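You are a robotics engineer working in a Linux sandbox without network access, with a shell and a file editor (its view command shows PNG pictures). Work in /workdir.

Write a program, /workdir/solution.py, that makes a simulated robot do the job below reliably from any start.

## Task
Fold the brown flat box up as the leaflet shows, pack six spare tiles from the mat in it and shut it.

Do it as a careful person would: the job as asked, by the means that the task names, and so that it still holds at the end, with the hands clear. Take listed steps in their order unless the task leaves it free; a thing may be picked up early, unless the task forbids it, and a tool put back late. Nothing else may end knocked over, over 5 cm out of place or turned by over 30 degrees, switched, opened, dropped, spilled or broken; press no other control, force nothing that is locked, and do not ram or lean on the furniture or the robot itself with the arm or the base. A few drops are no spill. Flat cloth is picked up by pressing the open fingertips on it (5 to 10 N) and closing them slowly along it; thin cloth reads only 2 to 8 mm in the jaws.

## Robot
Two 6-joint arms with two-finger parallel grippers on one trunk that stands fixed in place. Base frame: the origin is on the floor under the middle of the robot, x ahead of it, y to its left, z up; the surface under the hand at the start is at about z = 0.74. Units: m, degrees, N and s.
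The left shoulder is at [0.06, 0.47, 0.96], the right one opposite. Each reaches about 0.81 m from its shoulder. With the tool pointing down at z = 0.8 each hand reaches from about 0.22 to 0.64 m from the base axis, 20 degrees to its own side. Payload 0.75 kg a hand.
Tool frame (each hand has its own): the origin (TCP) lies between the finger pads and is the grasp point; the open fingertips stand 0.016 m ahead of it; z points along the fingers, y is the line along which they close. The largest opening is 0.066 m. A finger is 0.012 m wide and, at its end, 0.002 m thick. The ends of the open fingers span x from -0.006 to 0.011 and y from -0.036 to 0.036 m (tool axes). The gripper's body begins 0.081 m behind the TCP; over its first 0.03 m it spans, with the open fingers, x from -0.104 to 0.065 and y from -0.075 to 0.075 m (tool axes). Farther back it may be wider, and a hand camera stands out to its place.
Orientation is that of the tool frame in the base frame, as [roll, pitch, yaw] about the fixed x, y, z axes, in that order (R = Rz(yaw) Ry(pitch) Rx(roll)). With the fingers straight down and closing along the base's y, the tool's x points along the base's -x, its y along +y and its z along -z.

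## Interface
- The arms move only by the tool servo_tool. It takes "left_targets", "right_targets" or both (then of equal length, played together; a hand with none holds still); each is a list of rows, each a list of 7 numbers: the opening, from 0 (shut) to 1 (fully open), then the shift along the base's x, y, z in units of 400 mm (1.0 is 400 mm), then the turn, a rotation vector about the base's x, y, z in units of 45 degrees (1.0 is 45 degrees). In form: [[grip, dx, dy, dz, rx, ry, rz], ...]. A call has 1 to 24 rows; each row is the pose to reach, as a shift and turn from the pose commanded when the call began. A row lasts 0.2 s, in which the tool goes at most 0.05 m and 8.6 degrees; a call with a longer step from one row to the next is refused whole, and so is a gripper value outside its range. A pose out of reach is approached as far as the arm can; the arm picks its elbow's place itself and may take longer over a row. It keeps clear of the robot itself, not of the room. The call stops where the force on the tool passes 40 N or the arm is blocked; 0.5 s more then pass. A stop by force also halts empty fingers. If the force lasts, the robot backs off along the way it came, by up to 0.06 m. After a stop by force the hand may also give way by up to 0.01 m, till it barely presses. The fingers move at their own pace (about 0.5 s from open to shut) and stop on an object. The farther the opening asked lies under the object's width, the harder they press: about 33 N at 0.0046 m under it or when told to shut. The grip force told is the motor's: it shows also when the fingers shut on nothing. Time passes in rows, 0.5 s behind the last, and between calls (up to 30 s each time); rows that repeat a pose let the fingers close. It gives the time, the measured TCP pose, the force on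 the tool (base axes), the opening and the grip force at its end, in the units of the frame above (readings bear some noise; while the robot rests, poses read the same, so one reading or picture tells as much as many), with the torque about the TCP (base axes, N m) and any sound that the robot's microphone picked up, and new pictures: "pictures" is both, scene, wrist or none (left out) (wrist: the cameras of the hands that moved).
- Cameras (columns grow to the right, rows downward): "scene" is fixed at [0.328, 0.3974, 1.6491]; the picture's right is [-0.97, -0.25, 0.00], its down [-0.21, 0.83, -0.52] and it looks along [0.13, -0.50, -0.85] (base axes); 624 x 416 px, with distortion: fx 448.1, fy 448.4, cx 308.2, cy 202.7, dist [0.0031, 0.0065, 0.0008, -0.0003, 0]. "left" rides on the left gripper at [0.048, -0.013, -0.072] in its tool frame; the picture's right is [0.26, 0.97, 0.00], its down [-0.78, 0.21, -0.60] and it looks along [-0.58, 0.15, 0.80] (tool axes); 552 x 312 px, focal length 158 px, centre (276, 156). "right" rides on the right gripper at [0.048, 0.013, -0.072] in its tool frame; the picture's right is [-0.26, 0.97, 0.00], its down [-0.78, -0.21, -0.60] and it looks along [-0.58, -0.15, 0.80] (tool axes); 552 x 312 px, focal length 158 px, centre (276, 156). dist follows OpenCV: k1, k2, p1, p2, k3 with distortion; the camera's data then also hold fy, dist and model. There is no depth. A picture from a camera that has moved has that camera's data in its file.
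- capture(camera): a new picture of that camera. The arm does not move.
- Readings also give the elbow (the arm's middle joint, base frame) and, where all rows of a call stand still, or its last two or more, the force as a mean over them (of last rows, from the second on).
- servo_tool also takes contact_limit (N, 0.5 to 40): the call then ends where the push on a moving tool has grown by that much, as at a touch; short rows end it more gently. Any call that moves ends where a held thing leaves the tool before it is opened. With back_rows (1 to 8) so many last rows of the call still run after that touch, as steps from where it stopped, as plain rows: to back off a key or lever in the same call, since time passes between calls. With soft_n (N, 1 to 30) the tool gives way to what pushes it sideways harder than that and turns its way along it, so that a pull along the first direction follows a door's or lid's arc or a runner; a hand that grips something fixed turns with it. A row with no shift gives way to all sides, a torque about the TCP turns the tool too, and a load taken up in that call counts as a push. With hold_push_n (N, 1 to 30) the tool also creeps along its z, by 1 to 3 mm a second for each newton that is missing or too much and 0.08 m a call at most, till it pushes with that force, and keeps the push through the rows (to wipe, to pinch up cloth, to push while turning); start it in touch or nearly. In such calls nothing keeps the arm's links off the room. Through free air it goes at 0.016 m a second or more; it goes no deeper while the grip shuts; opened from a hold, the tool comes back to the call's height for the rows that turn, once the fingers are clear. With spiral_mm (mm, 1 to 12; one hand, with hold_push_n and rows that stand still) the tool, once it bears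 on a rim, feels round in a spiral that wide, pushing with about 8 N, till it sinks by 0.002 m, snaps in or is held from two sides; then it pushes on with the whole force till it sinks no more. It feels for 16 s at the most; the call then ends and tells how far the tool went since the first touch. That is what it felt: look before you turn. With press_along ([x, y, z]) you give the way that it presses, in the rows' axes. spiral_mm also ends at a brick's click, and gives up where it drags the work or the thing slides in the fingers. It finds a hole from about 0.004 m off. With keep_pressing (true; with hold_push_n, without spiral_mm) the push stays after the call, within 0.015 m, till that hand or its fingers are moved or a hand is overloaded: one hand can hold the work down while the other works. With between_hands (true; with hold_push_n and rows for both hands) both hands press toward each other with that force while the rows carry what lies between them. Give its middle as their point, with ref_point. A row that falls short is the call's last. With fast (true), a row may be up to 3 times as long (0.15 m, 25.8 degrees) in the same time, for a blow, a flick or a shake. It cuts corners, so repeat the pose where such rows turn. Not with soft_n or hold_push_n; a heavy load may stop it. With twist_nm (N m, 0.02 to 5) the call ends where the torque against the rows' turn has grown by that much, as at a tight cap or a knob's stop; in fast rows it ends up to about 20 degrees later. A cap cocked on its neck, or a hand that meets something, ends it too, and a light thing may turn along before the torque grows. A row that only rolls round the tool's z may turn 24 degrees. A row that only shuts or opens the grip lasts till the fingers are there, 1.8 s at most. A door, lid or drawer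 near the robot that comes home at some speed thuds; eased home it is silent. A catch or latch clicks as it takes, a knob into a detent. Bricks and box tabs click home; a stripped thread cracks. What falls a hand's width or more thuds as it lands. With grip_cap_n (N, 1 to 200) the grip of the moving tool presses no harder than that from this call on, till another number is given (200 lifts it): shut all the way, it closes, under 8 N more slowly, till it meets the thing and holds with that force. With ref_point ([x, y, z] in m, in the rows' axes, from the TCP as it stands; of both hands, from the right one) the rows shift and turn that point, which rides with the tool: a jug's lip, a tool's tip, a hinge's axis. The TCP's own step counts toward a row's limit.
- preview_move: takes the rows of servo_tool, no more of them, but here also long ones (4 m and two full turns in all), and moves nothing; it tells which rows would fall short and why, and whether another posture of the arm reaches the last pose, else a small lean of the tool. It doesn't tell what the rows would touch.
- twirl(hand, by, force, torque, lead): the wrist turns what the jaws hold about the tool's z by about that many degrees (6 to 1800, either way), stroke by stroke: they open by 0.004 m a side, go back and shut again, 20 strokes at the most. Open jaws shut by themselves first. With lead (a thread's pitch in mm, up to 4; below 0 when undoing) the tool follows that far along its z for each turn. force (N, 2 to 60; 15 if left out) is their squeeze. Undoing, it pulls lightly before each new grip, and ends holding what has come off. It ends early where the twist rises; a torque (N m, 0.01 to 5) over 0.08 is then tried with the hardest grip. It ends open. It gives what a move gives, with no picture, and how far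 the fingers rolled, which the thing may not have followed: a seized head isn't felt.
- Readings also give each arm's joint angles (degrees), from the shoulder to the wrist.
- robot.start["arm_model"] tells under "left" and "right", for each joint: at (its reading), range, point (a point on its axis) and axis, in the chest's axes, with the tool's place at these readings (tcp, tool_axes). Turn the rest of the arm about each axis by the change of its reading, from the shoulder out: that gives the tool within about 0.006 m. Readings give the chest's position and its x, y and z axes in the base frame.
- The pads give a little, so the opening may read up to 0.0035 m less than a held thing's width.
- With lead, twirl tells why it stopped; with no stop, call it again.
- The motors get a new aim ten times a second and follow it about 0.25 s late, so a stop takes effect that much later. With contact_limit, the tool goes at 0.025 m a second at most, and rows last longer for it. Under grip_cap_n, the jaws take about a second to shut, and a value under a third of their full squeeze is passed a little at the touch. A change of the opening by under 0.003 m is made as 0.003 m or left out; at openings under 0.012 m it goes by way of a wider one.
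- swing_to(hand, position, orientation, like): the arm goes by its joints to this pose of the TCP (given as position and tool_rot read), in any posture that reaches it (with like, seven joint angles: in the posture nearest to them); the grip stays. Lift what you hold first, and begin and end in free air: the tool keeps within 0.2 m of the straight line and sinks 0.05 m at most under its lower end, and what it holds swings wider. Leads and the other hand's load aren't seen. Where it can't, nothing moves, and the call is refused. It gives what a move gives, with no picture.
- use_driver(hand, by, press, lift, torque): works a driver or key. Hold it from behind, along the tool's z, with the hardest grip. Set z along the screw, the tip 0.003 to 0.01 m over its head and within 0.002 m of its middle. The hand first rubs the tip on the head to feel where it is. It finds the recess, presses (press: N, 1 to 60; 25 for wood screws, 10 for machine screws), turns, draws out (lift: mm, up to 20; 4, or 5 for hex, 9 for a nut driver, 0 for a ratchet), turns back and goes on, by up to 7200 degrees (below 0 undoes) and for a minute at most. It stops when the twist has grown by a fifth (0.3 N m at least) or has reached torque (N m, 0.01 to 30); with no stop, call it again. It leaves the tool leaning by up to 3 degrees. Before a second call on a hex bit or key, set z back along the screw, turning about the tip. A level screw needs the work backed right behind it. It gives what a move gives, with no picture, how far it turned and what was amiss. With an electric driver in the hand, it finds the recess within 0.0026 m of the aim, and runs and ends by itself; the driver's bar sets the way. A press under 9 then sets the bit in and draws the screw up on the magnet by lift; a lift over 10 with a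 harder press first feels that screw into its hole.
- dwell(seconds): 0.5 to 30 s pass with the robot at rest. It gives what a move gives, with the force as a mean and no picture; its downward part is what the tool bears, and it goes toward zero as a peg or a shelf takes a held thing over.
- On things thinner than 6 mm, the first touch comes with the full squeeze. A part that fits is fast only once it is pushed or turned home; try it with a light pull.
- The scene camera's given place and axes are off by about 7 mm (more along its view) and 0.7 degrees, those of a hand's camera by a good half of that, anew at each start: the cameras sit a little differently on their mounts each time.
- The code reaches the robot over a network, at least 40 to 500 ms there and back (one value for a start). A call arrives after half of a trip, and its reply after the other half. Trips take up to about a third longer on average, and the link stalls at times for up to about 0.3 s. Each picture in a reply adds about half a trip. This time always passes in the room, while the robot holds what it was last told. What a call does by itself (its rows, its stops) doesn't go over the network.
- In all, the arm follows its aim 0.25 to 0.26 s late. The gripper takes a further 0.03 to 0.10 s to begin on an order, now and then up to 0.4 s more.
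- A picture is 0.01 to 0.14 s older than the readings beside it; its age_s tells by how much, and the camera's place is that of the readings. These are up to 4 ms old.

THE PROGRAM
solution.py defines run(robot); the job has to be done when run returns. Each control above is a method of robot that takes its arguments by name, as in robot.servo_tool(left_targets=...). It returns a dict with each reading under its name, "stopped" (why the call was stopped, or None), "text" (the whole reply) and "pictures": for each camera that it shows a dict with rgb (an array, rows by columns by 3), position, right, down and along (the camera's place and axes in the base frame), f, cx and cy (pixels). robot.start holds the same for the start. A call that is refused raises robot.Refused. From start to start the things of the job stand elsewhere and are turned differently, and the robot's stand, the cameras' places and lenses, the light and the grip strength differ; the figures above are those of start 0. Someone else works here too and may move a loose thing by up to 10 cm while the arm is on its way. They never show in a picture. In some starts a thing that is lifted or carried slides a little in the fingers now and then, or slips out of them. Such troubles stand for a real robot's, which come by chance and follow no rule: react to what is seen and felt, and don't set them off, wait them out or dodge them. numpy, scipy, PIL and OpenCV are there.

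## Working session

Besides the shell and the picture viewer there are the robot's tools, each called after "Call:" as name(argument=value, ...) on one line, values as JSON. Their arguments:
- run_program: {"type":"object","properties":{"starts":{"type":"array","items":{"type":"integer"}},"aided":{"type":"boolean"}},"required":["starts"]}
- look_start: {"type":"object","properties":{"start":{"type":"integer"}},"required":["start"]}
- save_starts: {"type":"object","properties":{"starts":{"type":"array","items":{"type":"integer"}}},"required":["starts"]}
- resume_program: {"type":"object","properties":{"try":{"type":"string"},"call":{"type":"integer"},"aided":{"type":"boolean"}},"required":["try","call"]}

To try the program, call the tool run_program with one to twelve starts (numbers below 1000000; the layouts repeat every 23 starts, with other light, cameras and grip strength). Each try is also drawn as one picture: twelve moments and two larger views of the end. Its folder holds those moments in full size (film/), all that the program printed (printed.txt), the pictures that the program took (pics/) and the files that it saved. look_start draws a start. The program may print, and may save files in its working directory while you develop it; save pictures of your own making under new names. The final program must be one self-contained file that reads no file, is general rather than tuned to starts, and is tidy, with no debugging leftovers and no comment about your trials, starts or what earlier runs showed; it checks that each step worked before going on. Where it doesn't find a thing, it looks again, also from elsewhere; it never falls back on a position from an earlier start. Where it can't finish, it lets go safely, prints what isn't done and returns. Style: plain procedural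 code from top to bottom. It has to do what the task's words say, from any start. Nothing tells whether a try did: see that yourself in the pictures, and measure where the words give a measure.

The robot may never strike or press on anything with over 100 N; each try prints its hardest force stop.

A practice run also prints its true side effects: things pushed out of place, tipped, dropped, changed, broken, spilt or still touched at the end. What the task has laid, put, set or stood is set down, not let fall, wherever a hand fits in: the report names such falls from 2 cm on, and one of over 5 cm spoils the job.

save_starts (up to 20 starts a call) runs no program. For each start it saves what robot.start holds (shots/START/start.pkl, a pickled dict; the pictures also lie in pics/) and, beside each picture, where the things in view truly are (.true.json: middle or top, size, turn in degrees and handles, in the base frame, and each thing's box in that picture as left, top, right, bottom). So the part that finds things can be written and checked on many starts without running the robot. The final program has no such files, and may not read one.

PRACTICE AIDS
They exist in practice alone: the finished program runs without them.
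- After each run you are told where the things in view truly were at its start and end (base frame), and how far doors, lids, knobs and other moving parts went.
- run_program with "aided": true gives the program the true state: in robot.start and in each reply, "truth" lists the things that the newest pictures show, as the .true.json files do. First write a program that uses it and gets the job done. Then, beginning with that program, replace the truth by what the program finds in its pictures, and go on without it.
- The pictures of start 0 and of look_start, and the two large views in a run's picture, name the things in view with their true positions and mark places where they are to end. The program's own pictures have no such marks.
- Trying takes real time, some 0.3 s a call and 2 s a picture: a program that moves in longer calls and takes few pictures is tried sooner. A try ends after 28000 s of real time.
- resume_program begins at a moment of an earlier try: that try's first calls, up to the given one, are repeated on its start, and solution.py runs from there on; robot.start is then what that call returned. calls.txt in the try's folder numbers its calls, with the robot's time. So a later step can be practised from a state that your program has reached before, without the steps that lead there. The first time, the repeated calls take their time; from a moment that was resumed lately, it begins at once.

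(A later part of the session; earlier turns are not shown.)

```bash
cd /workdir && cat src/c_job.py
```

```text
# ---------------------------------------------------------------- poses and looks
CAMERA_SIDE = (1, -1)
HOOK = ('rim', 'inner')
WORK = (412, -210, 207)
FRONT_WORK = (388, -205, 210)


def tool_pose(point, z, y, at=TIP):
    z = unit(z)
    y = unit(np.asarray(y, float) - z * (z @ y))
    R = np.c_[np.cross(y, z), y, z]
    return frame(np.asarray(point, float) - R @ at, R)


def hinge_frame(rig, name):
    """Origin on the middle of the hinge, x along the flap as it lies flat, z up from the panel that carries it."""
    parent, at, axis, _ = PANELS[name]
    out = np.array([-axis[1], axis[0], 0.0])
    return box_pose(rig) @ panel_frames(fold_angles(rig))[parent] @ frame([*at, 0], np.c_[out, np.cross([0, 0, 1], out), [0, 0, 1]])


def across(x, z, axis, flip, gap=0, y=0, skew=0):
    """A hand that closes across a hinge, in the hinge's frame: inner fingertip at x, y, z; at axis 90 upright, over 90 leaning inward."""
    a = np.radians(axis)
    closing = flip * np.array([-np.sin(a), 0, np.cos(a)])
    return tool_pose([x, y, z], turn(closing * flip * skew) @ [-np.cos(a), 0, -np.sin(a)], closing, TIP + [0, flip * gap / 2, 0])


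def fingertip(rig, hand, side=0):
    return apply(true_pose(rig, hand), TIP + [0, side * rig.arms[hand].gap / 2, 0])


def angle_of(rig, name):
    return rig.state[SLOT[name]]


def set_after(angle):
    """Where a crease comes to rest after it has been bent this far."""
    return 0.585 * max(0, angle - 11.6)


def inspect(rig, hand, shift=3, twist=1.5, guesses=({},), **folds):
    """Looks at the box, which may have moved by about this much, with a hand's camera."""
    for name, spread in folds.items():
        doubt(rig, name, spread)
    for scale in (1, 3):
        doubt(rig, 'box', [scale * shift, scale * shift, 0, 0, 0, scale * twist])
        trials = best_of(rig, guesses, {hand: look(rig, hand)})
        if trials:
            return trials
    raise Unfinished('the box was lost from sight')


def shared(hinges, angle):
    return {name: angle / len(hinges) for name in hinges}


def bend_of(rig, hinges):
    return sum(angle_of(rig, name) for name in hinges)


def vantage(rig, hand, hinges, angles, tried):
    """A pose near the hand's present one from which its camera tells best at which of these angles a flap stands."""
    arm, now = rig.arms[hand], aimed_pose(rig, hand)
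    picture, clear = arm.view
    shapes = [[panel_frames({**fold_angles(rig), **shared(hinges, angle + more)}) for more in (0, 6)] for angle in angles]
    places = [(frames, *piece_places(frames), piece_places(further)[0]) for frames, further in shapes]

    def worth(T):
        view, values = np.linalg.inv(T @ rig.mounts[hand]) @ box_pose(rig), []
        eye, pixels = np.linalg.inv(view)[:3, 3], lambda points: np.clip(project(picture, apply(view, points)), -99, 999)
        for frames, middle, way, up, further in places:
            at = pixels(middle)
            seen = sample(clear, at) * ~hidden(middle, eye, frames)
            along, shift = pixels(middle + way) - at, pixels(further) - at
            apart = np.abs(along[:, 0] * shift[:, 1] - along[:, 1] * shift[:, 0]) / (np.linalg.norm(along, axis=1) + 1e-9)
            slant = ((eye - middle) * up).sum(1) / np.linalg.norm(eye - middle, axis=1)
            values.append((seen * np.minimum(apart, 2.5) * np.where(slant < -0.15, 1.5, np.where(slant < 0.15, 0.6, 1))).sum() + 0.1 * min(seen.sum(), 90))
        return min(values) + np.mean(values)

    steps, low = range(-105, 106, 35), TABLE + 68 - apply(now, TIP)[2]
    for T in sorted((moved(now, [x, y, low + z]) for x in steps for y in steps for z in (0, 40)), key=worth, reverse=True):
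        q, miss = inverse(arm, T, arm.aim)
        if miss < 1 and all(np.linalg.norm(T[:3, 3] - U[:3, 3]) > 60 for U in tried) and crowding(rig, hand, [q], FULL_GAP) < 30 and strain(arm, [T], q) < 0.6:
            return T
    return now


def measure(rig, hand, hinges, angles, shapes=({},), **folds):
    """Finds near which of these angles a flap stands, looking from other places till one angle stands out."""
    guesses = [{**shape, **{name: (part, 5) for name, part in shared(hinges, angle).items()}} for angle in angles for shape in shapes]
    grid, votes, tried = np.arange(-3.0, max(angles) + 20), 0, []
    for _ in range(3):
        tried.append(vantage(rig, hand, hinges, angles, tried))
        travel(rig, hand, tried[-1], FULL_GAP)
        trials = inspect(rig, hand, 4, 2.5, guesses, **folds)
        merits = np.array([merit - ((grid - sum(state[SLOT[name]] for name in hinges)) / 4) ** 2 for merit, state, _ in trials])
        votes = votes + np.maximum(merits.max(0), max(merit for merit, *_ in trials) - 8)
        best = votes.argmax()
        _, rig.state, rig.cov = trials[merits[:, best].argmax()]
        if votes[best] - votes[np.abs(grid - grid[best]) > 12].max() > 4:
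            break
    if abs(bend_of(rig, hinges) - grid[best]) > 6:
        for name, part in shared(hinges, grid[best]).items():
            believe(rig, name, part, 4)
    note(rig, hand, 'measured %s %.0f (%d looks)' % (hinges[0], bend_of(rig, hinges), len(tried)))  #dev
    return bend_of(rig, hinges)


def park(rig, hand):
    travel(rig, hand, frame([370, 260, 1000] if hand == 'left' else [300, -400, 950], DOWN), FULL_GAP)


def find_box(rig, reach, twist):
    """Searches this far around where the box was, and this far turned: with the scene camera, then from above with a hand's."""
    middle, yaws = rig.state[SLOT['box'][:2]].copy(), rig.state[SLOT['box'][5]] + np.arange(-twist, twist, 3.0)
    scene = look(rig, 'scene')
    spots = likely_spots(rig, 'scene', scene, middle, reach, yaws) + [rig.state[SLOT['box']][[0, 1, 5]]]
    for x, y in (spots[0][:2], (420, -100), (420, -280), (340, -180)):
        travel(rig, 'right', frame([np.clip(x, 320, 450), np.clip(y, -330, -90), 960], DOWN), FULL_GAP)
        above = look(rig, 'right')
        guesses = [{'box': ([x, y, TABLE, 0, 0, yaw], [14, 14, 0.3, 0.03, 0.03, 2.5]), **shape}
                   for x, y, yaw in spots + likely_spots(rig, 'right', above, middle, reach, yaws) for shape in rig.shapes]
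        if best_of(rig, guesses, {'right': above, 'scene': scene}):
            return inspect(rig, 'right')
    raise Unfinished('the box is not in sight')


def place(rig, hand, T, gap=None):
    go(rig, hand, T, gap)
    settle(rig, hand, T)


def insist(rig, goals, extra, within=2.5, rounds=6):
    """Against a light load: commands the hands beyond their goals, each (pose, opening), till the fingertips are there."""
    for _ in range(rounds):
        glide(rig, {hand: [(moved(T, extra[hand]), gap)] for hand, (T, gap) in goals.items()}, pace=(5, 4))
        misses = {hand: apply(T, TIP) - fingertip(rig, hand) for hand, (T, _) in goals.items()}
        print('   miss', {k: v@box_pose(rig)[:3,:3] for k,v in misses.items()}, {k: v@box_pose(rig)[:3,:3] for k,v in extra.items()})  #dev
        if max(np.linalg.norm(miss) for miss in misses.values()) < within:
            return
        for hand, miss in misses.items():
            extra[hand] = np.clip(extra[hand] + miss, -22, 22)


def lead(rig, hand, keys, extra=(0, 0, 0)):
    """Takes the fingertips through keys against a light load. Returns how far the command lies beyond them."""
    extra = {hand: np.array(extra, float)}
    for key in keys:
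        insist(rig, {hand: key}, extra, 3.2, 3)
        look2(rig, ['right']); note(rig, hand, 'lean')  #dev
    return extra[hand]


def easiest(rig, hand, options, path):
    return min(options, key=lambda option: max(0.3, strain(rig.arms[hand], path(option))))


# ---------------------------------------------------------------- sliding the box
def carry_along(rig, before, after):
    """The box has gone along with a hand."""
    B = after @ np.linalg.inv(before) @ box_pose(rig)
    slot = SLOT['box']
    rig.state[slot[:2]] = B[:2, 3]
    rig.state[slot[5]] += rotvec(after[:3, :3] @ before[:3, :3].T)[2]


def flat_pose(spot):
    return frame([spot[0], spot[1], TABLE], turn([0, 0, spot[2]]))


def way_to(rig, goal):
    now = rig.state[SLOT['box']][[0, 1, 5]]
    way = np.array(goal, float) - now
    way[2] = (way[2] + 180) % 360 - 180
    return now, way


def drag_box(rig, goal):
    """Presses two fingertips on the base and drags the blank, unturned, till its middle is at goal."""
    for _ in range(4):
        now, way = way_to(rig, [*goal, 0])
        if np.linalg.norm(way[:2]) < 45:
            return
        grip = easiest(rig, 'right', [tool_pose([0, 0, THICK], [0, 0, -1], turn([0, 0, a]) @ [1, 0, 0]) for a in range(0, 360, 90)],
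                       lambda G: [box_pose(rig) @ G, moved(box_pose(rig) @ G, [*way[:2], 0])])
        travel(rig, 'right', moved(box_pose(rig) @ grip, [0, 0, 70]), 66)
        inspect(rig, 'right')
        start, push = box_pose(rig) @ grip, {'right': ([0, 0, -10], TIP)}
        place(rig, 'right', moved(start, [0, 0, 6]))
        go(rig, 'right', start, push=push, rest=1)
        before, end = true_pose(rig, 'right'), moved(start, [*way_to(rig, [*goal, 0])[1][:2], 0])
        go(rig, 'right', end, pace=(10, 4), push=push)
        carry_along(rig, before, true_pose(rig, 'right'))
        go(rig, 'right', moved(end, [0, 0, 70]))
        inspect(rig, 'right', 3 + 0.05 * np.linalg.norm(way[:2]), 3)
        note(rig, 'right', 'dragged')  #dev
    raise Unfinished('the blank would not slide to its place')


def turning_spot(rig):
    """Where the blank can be turned to its working pose without its lid sweeping into things."""
    _, y, yaw = rig.state[SLOT['box']][[0, 1, 5]]
    return (340, np.clip(y, -270, -200)) if yaw % 360 > 240 else WORK[:2]


def move_box(rig, goal, side='sideR'):
    """Pinches a raised side and slides the box to goal: x, y and yaw."""
    for _ in range(3):
        now, way = way_to(rig, goal)
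        if np.linalg.norm(way[:2]) < 10 and abs(way[2]) < 4:
            return
        via = [(*turning_spot(rig), yaw) for yaw in (now[2], 235)] if now[2] % 360 > 240 else []
        spots = [now + way_to(rig, spot)[1] for spot in (*via, goal)]
        grip = easiest(rig, 'right', [tool_pose([*PANELS[side][1], 25 if rig.packed else 15], [0, 0, -1], [flip, 0, 0]) for flip in CAMERA_SIDE],
                       lambda G: [flat_pose(spot) @ G for spot in (now, *spots)])
        travel(rig, 'right', moved(box_pose(rig) @ grip, [0, 0, 55]), 62)
        inspect(rig, 'right')
        place(rig, 'right', box_pose(rig) @ grip)
        glide(rig, {'right': [(box_pose(rig) @ grip, gap) for gap in (45, 30, 15, 0)]}, rest=2, grip_cap_n=20)
        before, spots = true_pose(rig, 'right'), [way_to(rig, goal)[0]] + spots
        path = [a + (b - a) * part for a, b in zip(spots, spots[1:]) for part in np.linspace(0, 1, 2 + int(abs(b[2] - a[2]) / 15))[1:]]
        glide(rig, {'right': [(flat_pose(spot) @ grip, 0) for spot in path]}, pace=(10, 4))
        carry_along(rig, before, true_pose(rig, 'right'))
        end = flat_pose(path[-1]) @ grip
        glide(rig, {'right': [(end, 20), (end, 40), (end, 62), (end, 62), (moved(end, [0, 0, 55]), 62)]})
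        inspect(rig, 'right', 5, 4, **{side: 1 if bend_of(rig, HOOK) < 165 else 0})
        note(rig, 'right', 'moved')  #dev
    raise Unfinished('the box would not slide to its place')


# ---------------------------------------------------------------- holding the box
def hold_down(rig, hand, spot, lean):
    """Presses the shut fingertips on the flat card at spot, the hand leaning toward the lid by so many degrees."""
    along = turn([-lean, 0, 0]) @ [0, 0, -1]
    grip = easiest(rig, hand, [tool_pose([*spot, THICK], along, closing) for closing in ([1, 0, 0], [-1, 0, 0], [0, 1, 0], [0, -1, 0])],
                   lambda G: [box_pose(rig) @ G])
    travel(rig, hand, moved(box_pose(rig) @ grip, [0, 0, 65]), FULL_GAP)
    inspect(rig, hand)
    go(rig, hand, aimed_pose(rig, hand), 0, rest=2, grip_cap_n=20)
    place(rig, hand, moved(box_pose(rig) @ grip, [0, 0, 6]))
    go(rig, hand, box_pose(rig) @ grip, push={hand: ([0, 0, -10], TIP)}, rest=1)


def let_go(rig, hand, gap=None, rise=70):
    if gap is not None:
        go(rig, hand, aimed_pose(rig, hand), gap, rest=3)
    go(rig, hand, moved(aimed_pose(rig, hand), [0, 0, rise]))


# ---------------------------------------------------------------- creases
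STEEP = 134


def lever(rig, tool, keys, pace=(5, 3), **options):
    """With the right hand's inner fingertip pressing inside the hinge, goes through keys of (axis, expected gap, opening asked)."""
    arm, (flip, skew) = rig.arms['right'], tool.stance
    poses = [(tool.hinge @ across(-tool.inset, 1.5, axis, flip, gap, skew=skew * max(0, axis - 95) / 37), asked) for axis, gap, asked in keys]
    glide(rig, {'right': poses}, pace=pace, rest=1, push={'right': (tool.hinge[:3, :3] @ tool.push, TIP + [0, flip * arm.gap / 2, 0])}, **options)
    felt = arm.force @ tool.hinge[:3, :3]
    tool.push = tool.push + 0.6 * (felt - np.clip(felt, [-8, -8, tool.press - 3], [13, 8, tool.press + 3]))


def jaw_gap(inset, length, axis, angle):
    """The opening at which the jaws hold a flap at this angle."""
    a, b = np.radians(axis), np.radians(angle)
    return np.where(b < a, inset * np.sin(a) + length * np.sin(np.minimum(a - b, np.pi / 2)) + 2, inset * np.sin(b) / np.cos(b - a))


def take_edge(rig, tool, axis, span):
    tool.push, tool.press, wide = np.array([0, 0, -10.0]), 18, min(FULL_GAP, span + 12)
    lever(rig, tool, [(axis, wide, wide)], grip_cap_n=9)
    lever(rig, tool, [(axis, span, span - 3), (axis, span, span - 9)])
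    note(rig, 'right', 'shut')  #dev


def leave_edge(rig, tool, axis):
    tool.push = np.array([0, 0, -1.0])
    lever(rig, tool, [(axis, rig.arms['right'].gap, rig.arms['right'].grip), (axis - 4, FULL_GAP, FULL_GAP)], (6, 4))
    go(rig, 'right', tool.hinge @ across(-tool.inset, 7, 92, tool.stance[0], FULL_GAP))


def level_axis(span):
    """The lean at which one fingertip is on the card and the other just touches the table."""
    return 89.6 - np.degrees(THICK / span)


def break_crease(rig, tool, axis, clamp):
    """Keeps the edge clamped and tips it up, a little at a time, past the point where the crease gives. Returns the lean reached."""
    arm, tool.press = rig.arms['right'], 26
    tool.push += [0, 0, -6]
    lever(rig, tool, [(axis + 1, arm.gap, arm.gap - 3)])
    asked = arm.gap - clamp / 2.4 - 1.5
    for axis in axis + 1 + 4 * np.arange(1, 6):
        lever(rig, tool, [(axis - 4, arm.gap, asked), (axis, arm.gap, asked)], grip_cap_n=clamp)
        note(rig, 'right', 'tipped')  #dev
    return axis


def fold_over(rig, tool, axis, least):
    """Leans the hand and shuts the jaws step by step on the edge, down to this opening. Returns the lean reached."""
    arm, tool.press = rig.arms['right'], 24
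    for _ in range(12):
        axis, gap = min(STEEP, axis + 9), arm.gap
        asked = max(least, gap - 11) if axis == STEEP else min(gap - 6, max(least, gap - 11))
        lever(rig, tool, [(axis, max(0, gap - 3), asked)], grip_cap_n=9)
        note(rig, 'right', 'lean')  #dev
        if arm.gap < 2 or (axis == STEEP and gap - arm.gap < 2):
            break
    return axis


def lever_path(hinge, stance):
    return [hinge @ across(-20, 0, axis, stance[0], 40, skew=stance[1] * (axis - 95) / 37) for axis in (90, STEEP)]


def lever_stance(rig, name):
    return easiest(rig, 'right', [(flip, skew) for skew in (0, 20, -20) for flip in CAMERA_SIDE], lambda s: lever_path(hinge_frame(rig, name), s))


def crease_flap(rig, hinges, length, wanted, slack, clamp=14):
    """With one fingertip inside a hinge and the other at the flap's edge, levers the flap up, stroke by stroke,
    till the jaws can shut on it and fold it so far over that it comes to rest at the wanted angle."""
    name, stance = hinges[0], lever_stance(rig, hinges[0])
    reach = wanted / 0.585 + 11.6 * len(hinges)
    last_inset = max(24, (length * np.sin(np.radians(reach - STEEP)) + 3) / np.sin(np.radians(STEEP)))
    pose = lambda inset, z, axis=90: hinge_frame(rig, name) @ across(-inset, z, axis, stance[0], FULL_GAP)
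    angles = range(0, wanted + 26, 11)
    travel(rig, 'right', pose(12, 70), FULL_GAP)
    inspect(rig, 'right')
    angle = bend_of(rig, hinges) and measure(rig, 'right', hinges, angles)
    for _ in range(8):
        if angle > wanted - slack:
            return
        inset = min(last_inset, FULL_GAP - 5 - length * np.cos(np.radians(angle)))
        axis = level_axis(inset + length) if angle < 8 else 89
        go(rig, 'right', pose(inset, 55, axis), FULL_GAP)
        place(rig, 'right', pose(inset, 20, axis))
        inspect(rig, 'right', 1, 0.5)
        place(rig, 'right', pose(inset, 7, axis))
        tool = SimpleNamespace(hinge=hinge_frame(rig, name), stance=stance, inset=inset)
        believe(rig, name, max(angle_of(rig, name), 10), UNKNOWN)
        try:
            take_edge(rig, tool, axis, inset + length * np.cos(np.radians(angle)))
            if angle < 14:
                axis = break_crease(rig, tool, axis, clamp)
            leave_edge(rig, tool, fold_over(rig, tool, axis, float(jaw_gap(inset, length, STEEP, reach)) - 3 if reach < STEEP else 0))
        except Unfinished:
            print('   STOPPED', rig.robot.n)  #dev
            go(rig, 'right', moved(true_pose(rig, 'right'), [0, 0, 8]), min(FULL_GAP, rig.arms['right'].gap + 12), rest=2)
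            go(rig, 'right', pose(inset, 12), FULL_GAP, pace=(6, 4))
        go(rig, 'right', pose(inset, 55))
        angle = measure(rig, 'right', hinges, angles)
        if angle < 8:
            clamp += 2
        if inset == last_inset and angle > 60:
            last_inset += 0.9 * (wanted - angle)
    raise Unfinished('the %s would not take a crease' % name)


def at_ear(name, roll, z, flip):
    sx, sy = (1 if name[-1] == 'R' else -1), (1 if name[0] == 'b' else -1)
    return frame([sx * 101.5, sy * 70.7, z], turn([0, 0, sx * sy * roll])) @ tool_pose([0, sy * 39, 0], [0, 0, -1], [flip, 0, 0])


def crease_ear(rig, name):
    """Pinches an ear from above near its end and rolls it in so far that it comes to rest square to its side."""
    pose, top = lambda roll, z, flip: box_pose(rig) @ at_ear(name, roll, z, flip), 163
    look_again = lambda: measure(rig, 'right', [name], range(0, 90, 14), **{PANELS[name][0]: 2})
    if unsure(rig, name):
        travel(rig, 'right', pose(45, 75, 1), FULL_GAP)
        look_again()
    for _ in range(3):
        if angle_of(rig, name) > 78:
            return
        flip = easiest(rig, 'right', CAMERA_SIDE, lambda f: [pose(roll, 25, f) for roll in np.linspace(0, top, 5)])
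        start = max(0, angle_of(rig, name))
        travel(rig, 'right', pose(start, 70, flip), 50)
        inspect(rig, 'right')
        place(rig, 'right', pose(start, 25, flip))
        believe(rig, name, 84, UNKNOWN)
        glide(rig, {'right': [(pose(start, 25, flip), gap) for gap in (30, 15, 0)]}, rest=2, grip_cap_n=25)
        note(rig, 'right', 'pinched')  #dev
        glide(rig, {'right': [(pose(roll, 25, flip), 0) for roll in np.linspace(start, top, 12)[1:]]}, pace=(10, 7), rest=1)
        note(rig, 'right', 'rolled')  #dev
        glide(rig, {'right': [(pose(roll, 25, flip), gap) for roll, gap in ((145, 0), (125, 0), (105, 0), (88, 0), (88, 25), (88, 50))]}, pace=(10, 7), rest=1)
        go(rig, 'right', pose(88, 75, flip))
        look_again()
    raise Unfinished('an ear would not take a crease')


def crease_ears(rig, side, x):
    """The left hand holds the blank down while the right creases the two ears of a side."""
    park(rig, 'right')
    hold_down(rig, 'left', (x, -148), -38)
    for name in ('bear' + side, 'fear' + side):
        crease_ear(rig, name)
    let_go(rig, 'left')
    park(rig, 'left')


# ---------------------------------------------------------------- the front wall
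def polar(radius, angle, centre=(0, 0)):
    return centre[0] + radius * np.cos(np.radians(angle)), centre[1] + radius * np.sin(np.radians(angle))


# Strokes of the left hand: keys of (x, z, axis, opening) for the lower fingertip in the hinge's frame.
REACH_UNDER = [(101, 7, 56, 66), (82, 8, 56, 66), (62, 13, 55, 66), (56, 18, 54, 50)]
LIFT = [(*polar(20, axis, polar(43, front)), axis, 0) for front, axis in ((0, 54), (16, 57), (32, 61), (48, 65), (62, 68))]
ROLL = [(104, 13, 56, 35), (74, 12, 55, 35), (54, 23, 54, 35), (37, 29, 54, 35), (23, 30, 54, 40), (13, 28, 54, 40), (8, 22, 54, 40), (6, 19, 54, 40)]
HOLDING_SPOT = (20, -10)


def front_stroke(rig, keys, y):
    hinge = hinge_frame(rig, 'front')
    pose = lambda key, skew: hinge @ across(*key[:3], -1, -key[3], y=y, skew=skew)
    skew = easiest(rig, 'left', (0, 12, -12), lambda skew: [pose(key, skew) for key in (ROLL[0], ROLL[-1], LIFT[0], LIFT[-1])])
    return [(pose(key, skew), key[3]) for key in keys]


def pinching(rig, hand):
    return 1.2 < rig.arms[hand].gap < 6


def lift_front(rig):
    """While the right hand holds the base, the left pinches the raised inner wall and lifts the front wall by it."""
    stroke = lambda *keys: front_stroke(rig, keys, 0)
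    hold_down(rig, 'right', HOLDING_SPOT, 31)
    travel(rig, 'left', *stroke((95, 55, 58, 66))[0])
    inspect(rig, 'left')
    place(rig, 'left', *stroke(REACH_UNDER[0])[0])
    extra = lead(rig, 'left', stroke(*REACH_UNDER[1:]))
    glide(rig, {'left': [(moved(T, extra), gap) for T, gap in stroke((*LIFT[0][:3], 25), LIFT[0])]}, rest=4, grip_cap_n=15)
    look2(rig, ['right']); note(rig, 'left', 'pinched')  #dev
    if rig.arms['left'].gap > 1.2:
        believe(rig, 'front', 30, UNKNOWN)
        lead(rig, 'left', stroke(*LIFT[1:]), extra)
        look2(rig, ['right']); note(rig, 'left', 'lifted')  #dev
    lifted = pinching(rig, 'left')
    glide(rig, {'left': stroke(*[(*LIFT[2][:3], gap) for gap in (0, 20, 40, 40)], (85, 95, 61, 40))[0 if lifted else 2:]}, pace=(10, 4))
    park(rig, 'left')
    let_go(rig, 'right')
    look2(rig, ['right']); note(rig, 'left', 'let go')  #dev
    return lifted


def raise_front(rig):
    for count in range(4):
        move_box(rig, FRONT_WORK)
        if not unsure(rig, 'front'):
            crease_flap(rig, HOOK, 47.8, 38 + 8 * count, 16)
            move_box(rig, FRONT_WORK)
        if lift_front(rig):
            return
    raise Unfinished('the front wall would not rise')


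def curl_hook(rig):
    """Pinches the inner wall and the rim down to their root, and curls them inward."""
    flip, skew = lever_stance(rig, 'front')
    pose = lambda front, axis, gap, out=0: (hinge_frame(rig, 'front') @ across(*polar(out, axis, polar(40, front)), axis, flip, skew=skew * max(0, axis - 95) / 37), gap)
    for axis in (75, 85, 70):
        travel(rig, 'right', *pose(23, axis, FULL_GAP, 72))
        inspect(rig, 'right')
        place(rig, 'right', *pose(23, axis, 56))
        glide(rig, {'right': [pose(23, axis, gap) for gap in (40, 25, 10, 0)]}, rest=4, grip_cap_n=28)
        look2(rig, ['right']); note(rig, 'right', 'deep')  #dev
        held = rig.arms['right'].gap > 1.2
        if held:
            glide(rig, {'right': [pose(*key, 0) for key in np.linspace((23, axis), (27, STEEP), 5)[1:]]}, pace=(6, 4), push={'right': ([0, 0, -7], TIP)}, rest=2)
            look2(rig, ['right']); note(rig, 'right', 'curled')  #dev
            held, axis = pinching(rig, 'right'), 110
            glide(rig, {'right': [pose(35, 122, 0), pose(40, axis, 0)]}, pace=(10, 4))
        glide(rig, {'right': [pose(40, axis, gap, out) for gap, out in ((20, 0), (40, 0), (40, 62))]}, pace=(10, 4))
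        look2(rig, ['right']); note(rig, 'right', 'released')  #dev
        if held:
            return believe(rig, 'rim', 58, 8)
    raise Unfinished('the rim would not take a crease')


def roll_hook(rig):
    """While the right hand holds the base, the left pushes the front wall up, lays the inner wall on the ears and keeps it there."""
    stroke = lambda *keys: front_stroke(rig, keys, -50)
    hold_down(rig, 'right', HOLDING_SPOT, 31)
    travel(rig, 'left', *stroke((115, 55, 58, 66))[0])
    inspect(rig, 'left')
    place(rig, 'left', *stroke(ROLL[0])[0])
    extra = lead(rig, 'left', stroke(*ROLL[1:]))
    glide(rig, {'left': [(moved(T, extra), gap) for T, gap in stroke(*[(*ROLL[-1][:3], gap) for gap in (30, 20)])]}, rest=3, grip_cap_n=10)
    look2(rig, ['right', 'left']); note(rig, 'left', 'gripping')  #dev
    for name, belief in dict(front=(85, UNKNOWN), rim=(90, 5), inner=(20, 8), sideL=(89, 3), sideR=(89, 3)).items():
        believe(rig, name, *belief)
    let_go(rig, 'right')


def squeeze_wall(rig):
    """The right hand comes down astride the front wall and squeezes the inner wall to it. Returns whether that lies close."""
    arm = rig.arms['right']
    pose = lambda y, z, gap, lean=0: (box_pose(rig) @ tool_pose([55, y, z], turn([lean, 8, 0]) @ [0, 0, -1], [0, 1, 0], TIP - [0, gap / 2, 0]), gap)
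    travel(rig, 'right', *pose(-92, 75, FULL_GAP))
    inspect(rig, 'right', 4, 2)
    place(rig, 'right', *pose(-86, 56, 48))
    down = {'right': ([0, 0, -2], TIP)}
    for key in ((-86, 38, 48), (-85, 27, 43), (-84, 16, 37), (-83, 4, 35)):
        go(rig, 'right', *pose(*key), pace=(6, 4), push=down, grip_cap_n=200)
        note(rig, 'right', 'down')  #dev
        if arm.force[2] > 25:
            break
    astride = fingertip(rig, 'right')[2] < TABLE + 14
    if astride:
        glide(rig, {'right': [pose(-78, 4, gap) for gap in (28, 22, 16, 8, 0)]}, push=down, rest=3)
    look2(rig, ['right']); note(rig, 'right', 'squeezed')  #dev
    go(rig, 'left', aimed_pose(rig, 'left'), 50, rest=2)
    go(rig, 'left', aimed_pose(rig, 'left') @ frame([0, 0, -70]))
    for _ in range(6):
        if astride and arm.gap > 11:
            glide(rig, {'right': [pose(-78, 4, 0, lean) for lean in (-10, -10, -10, 12, 12, 12, 0)]}, push=down, rest=2)
            look2(rig, ['right']); note(rig, 'right', 'rocked')  #dev
    close = astride and 5 < arm.gap <= 11
    if astride:
        carry_along(rig, moved(true_pose(rig, 'right'), box_pose(rig)[:3, 1] * 7), true_pose(rig, 'right'))
    let_go(rig, 'right', min(FULL_GAP, arm.gap + 24))
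    park(rig, 'left')
    return close


ROLLED = dict(front=(89, 1), rim=(80, 4), inner=(100, 4), fearL=(90, 0.01), fearR=(90, 0.01), sideL=(89, 0.01), sideR=(89, 0.01))


def fold_front(rig):
    for _ in range(5):
        move_box(rig, FRONT_WORK)
        roll_hook(rig)
        if squeeze_wall(rig):
            for name, belief in ROLLED.items():
                believe(rig, name, *belief)
            return
        for name, belief in dict(front=(50, UNKNOWN), rim=(58, 8), inner=(20, 8), sideL=(79, 5), sideR=(79, 5)).items():
            believe(rig, name, *belief)
        inspect(rig, 'right', 8, 4)
    raise Unfinished('the inner wall would not roll over')


def seat_tabs(rig):
    """Presses on the rim till the inner wall's tabs click into their slots."""
    pose = lambda z, flip: box_pose(rig) @ tool_pose([0, -69.5, z], [0, 0, -1], [flip, 0, 0])
    flip = easiest(rig, 'right', CAMERA_SIDE, lambda f: [pose(50, f)])
    for force in (16, 20, 24):
        travel(rig, 'right', pose(85, flip), FULL_GAP)
        inspect(rig, 'right', 5, 3)
        note(rig, 'right', 'above rim')  #dev
        place(rig, 'right', pose(54, flip))
        go(rig, 'right', pose(46, flip), push={'right': ([0, 0, -force], TIP)}, rest=3)
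        note(rig, 'right', 'pressed')  #dev
        go(rig, 'right', pose(85, flip))
        note(rig, 'right', 'let go')  #dev
        if rig.clicks >= 2:
            for name, angle in dict(front=89.5, rim=87, inner=93).items():
                believe(rig, name, angle, 0.01)
            return
        squeeze_wall(rig)
    raise Unfinished('the tabs would not click into their slots')
```

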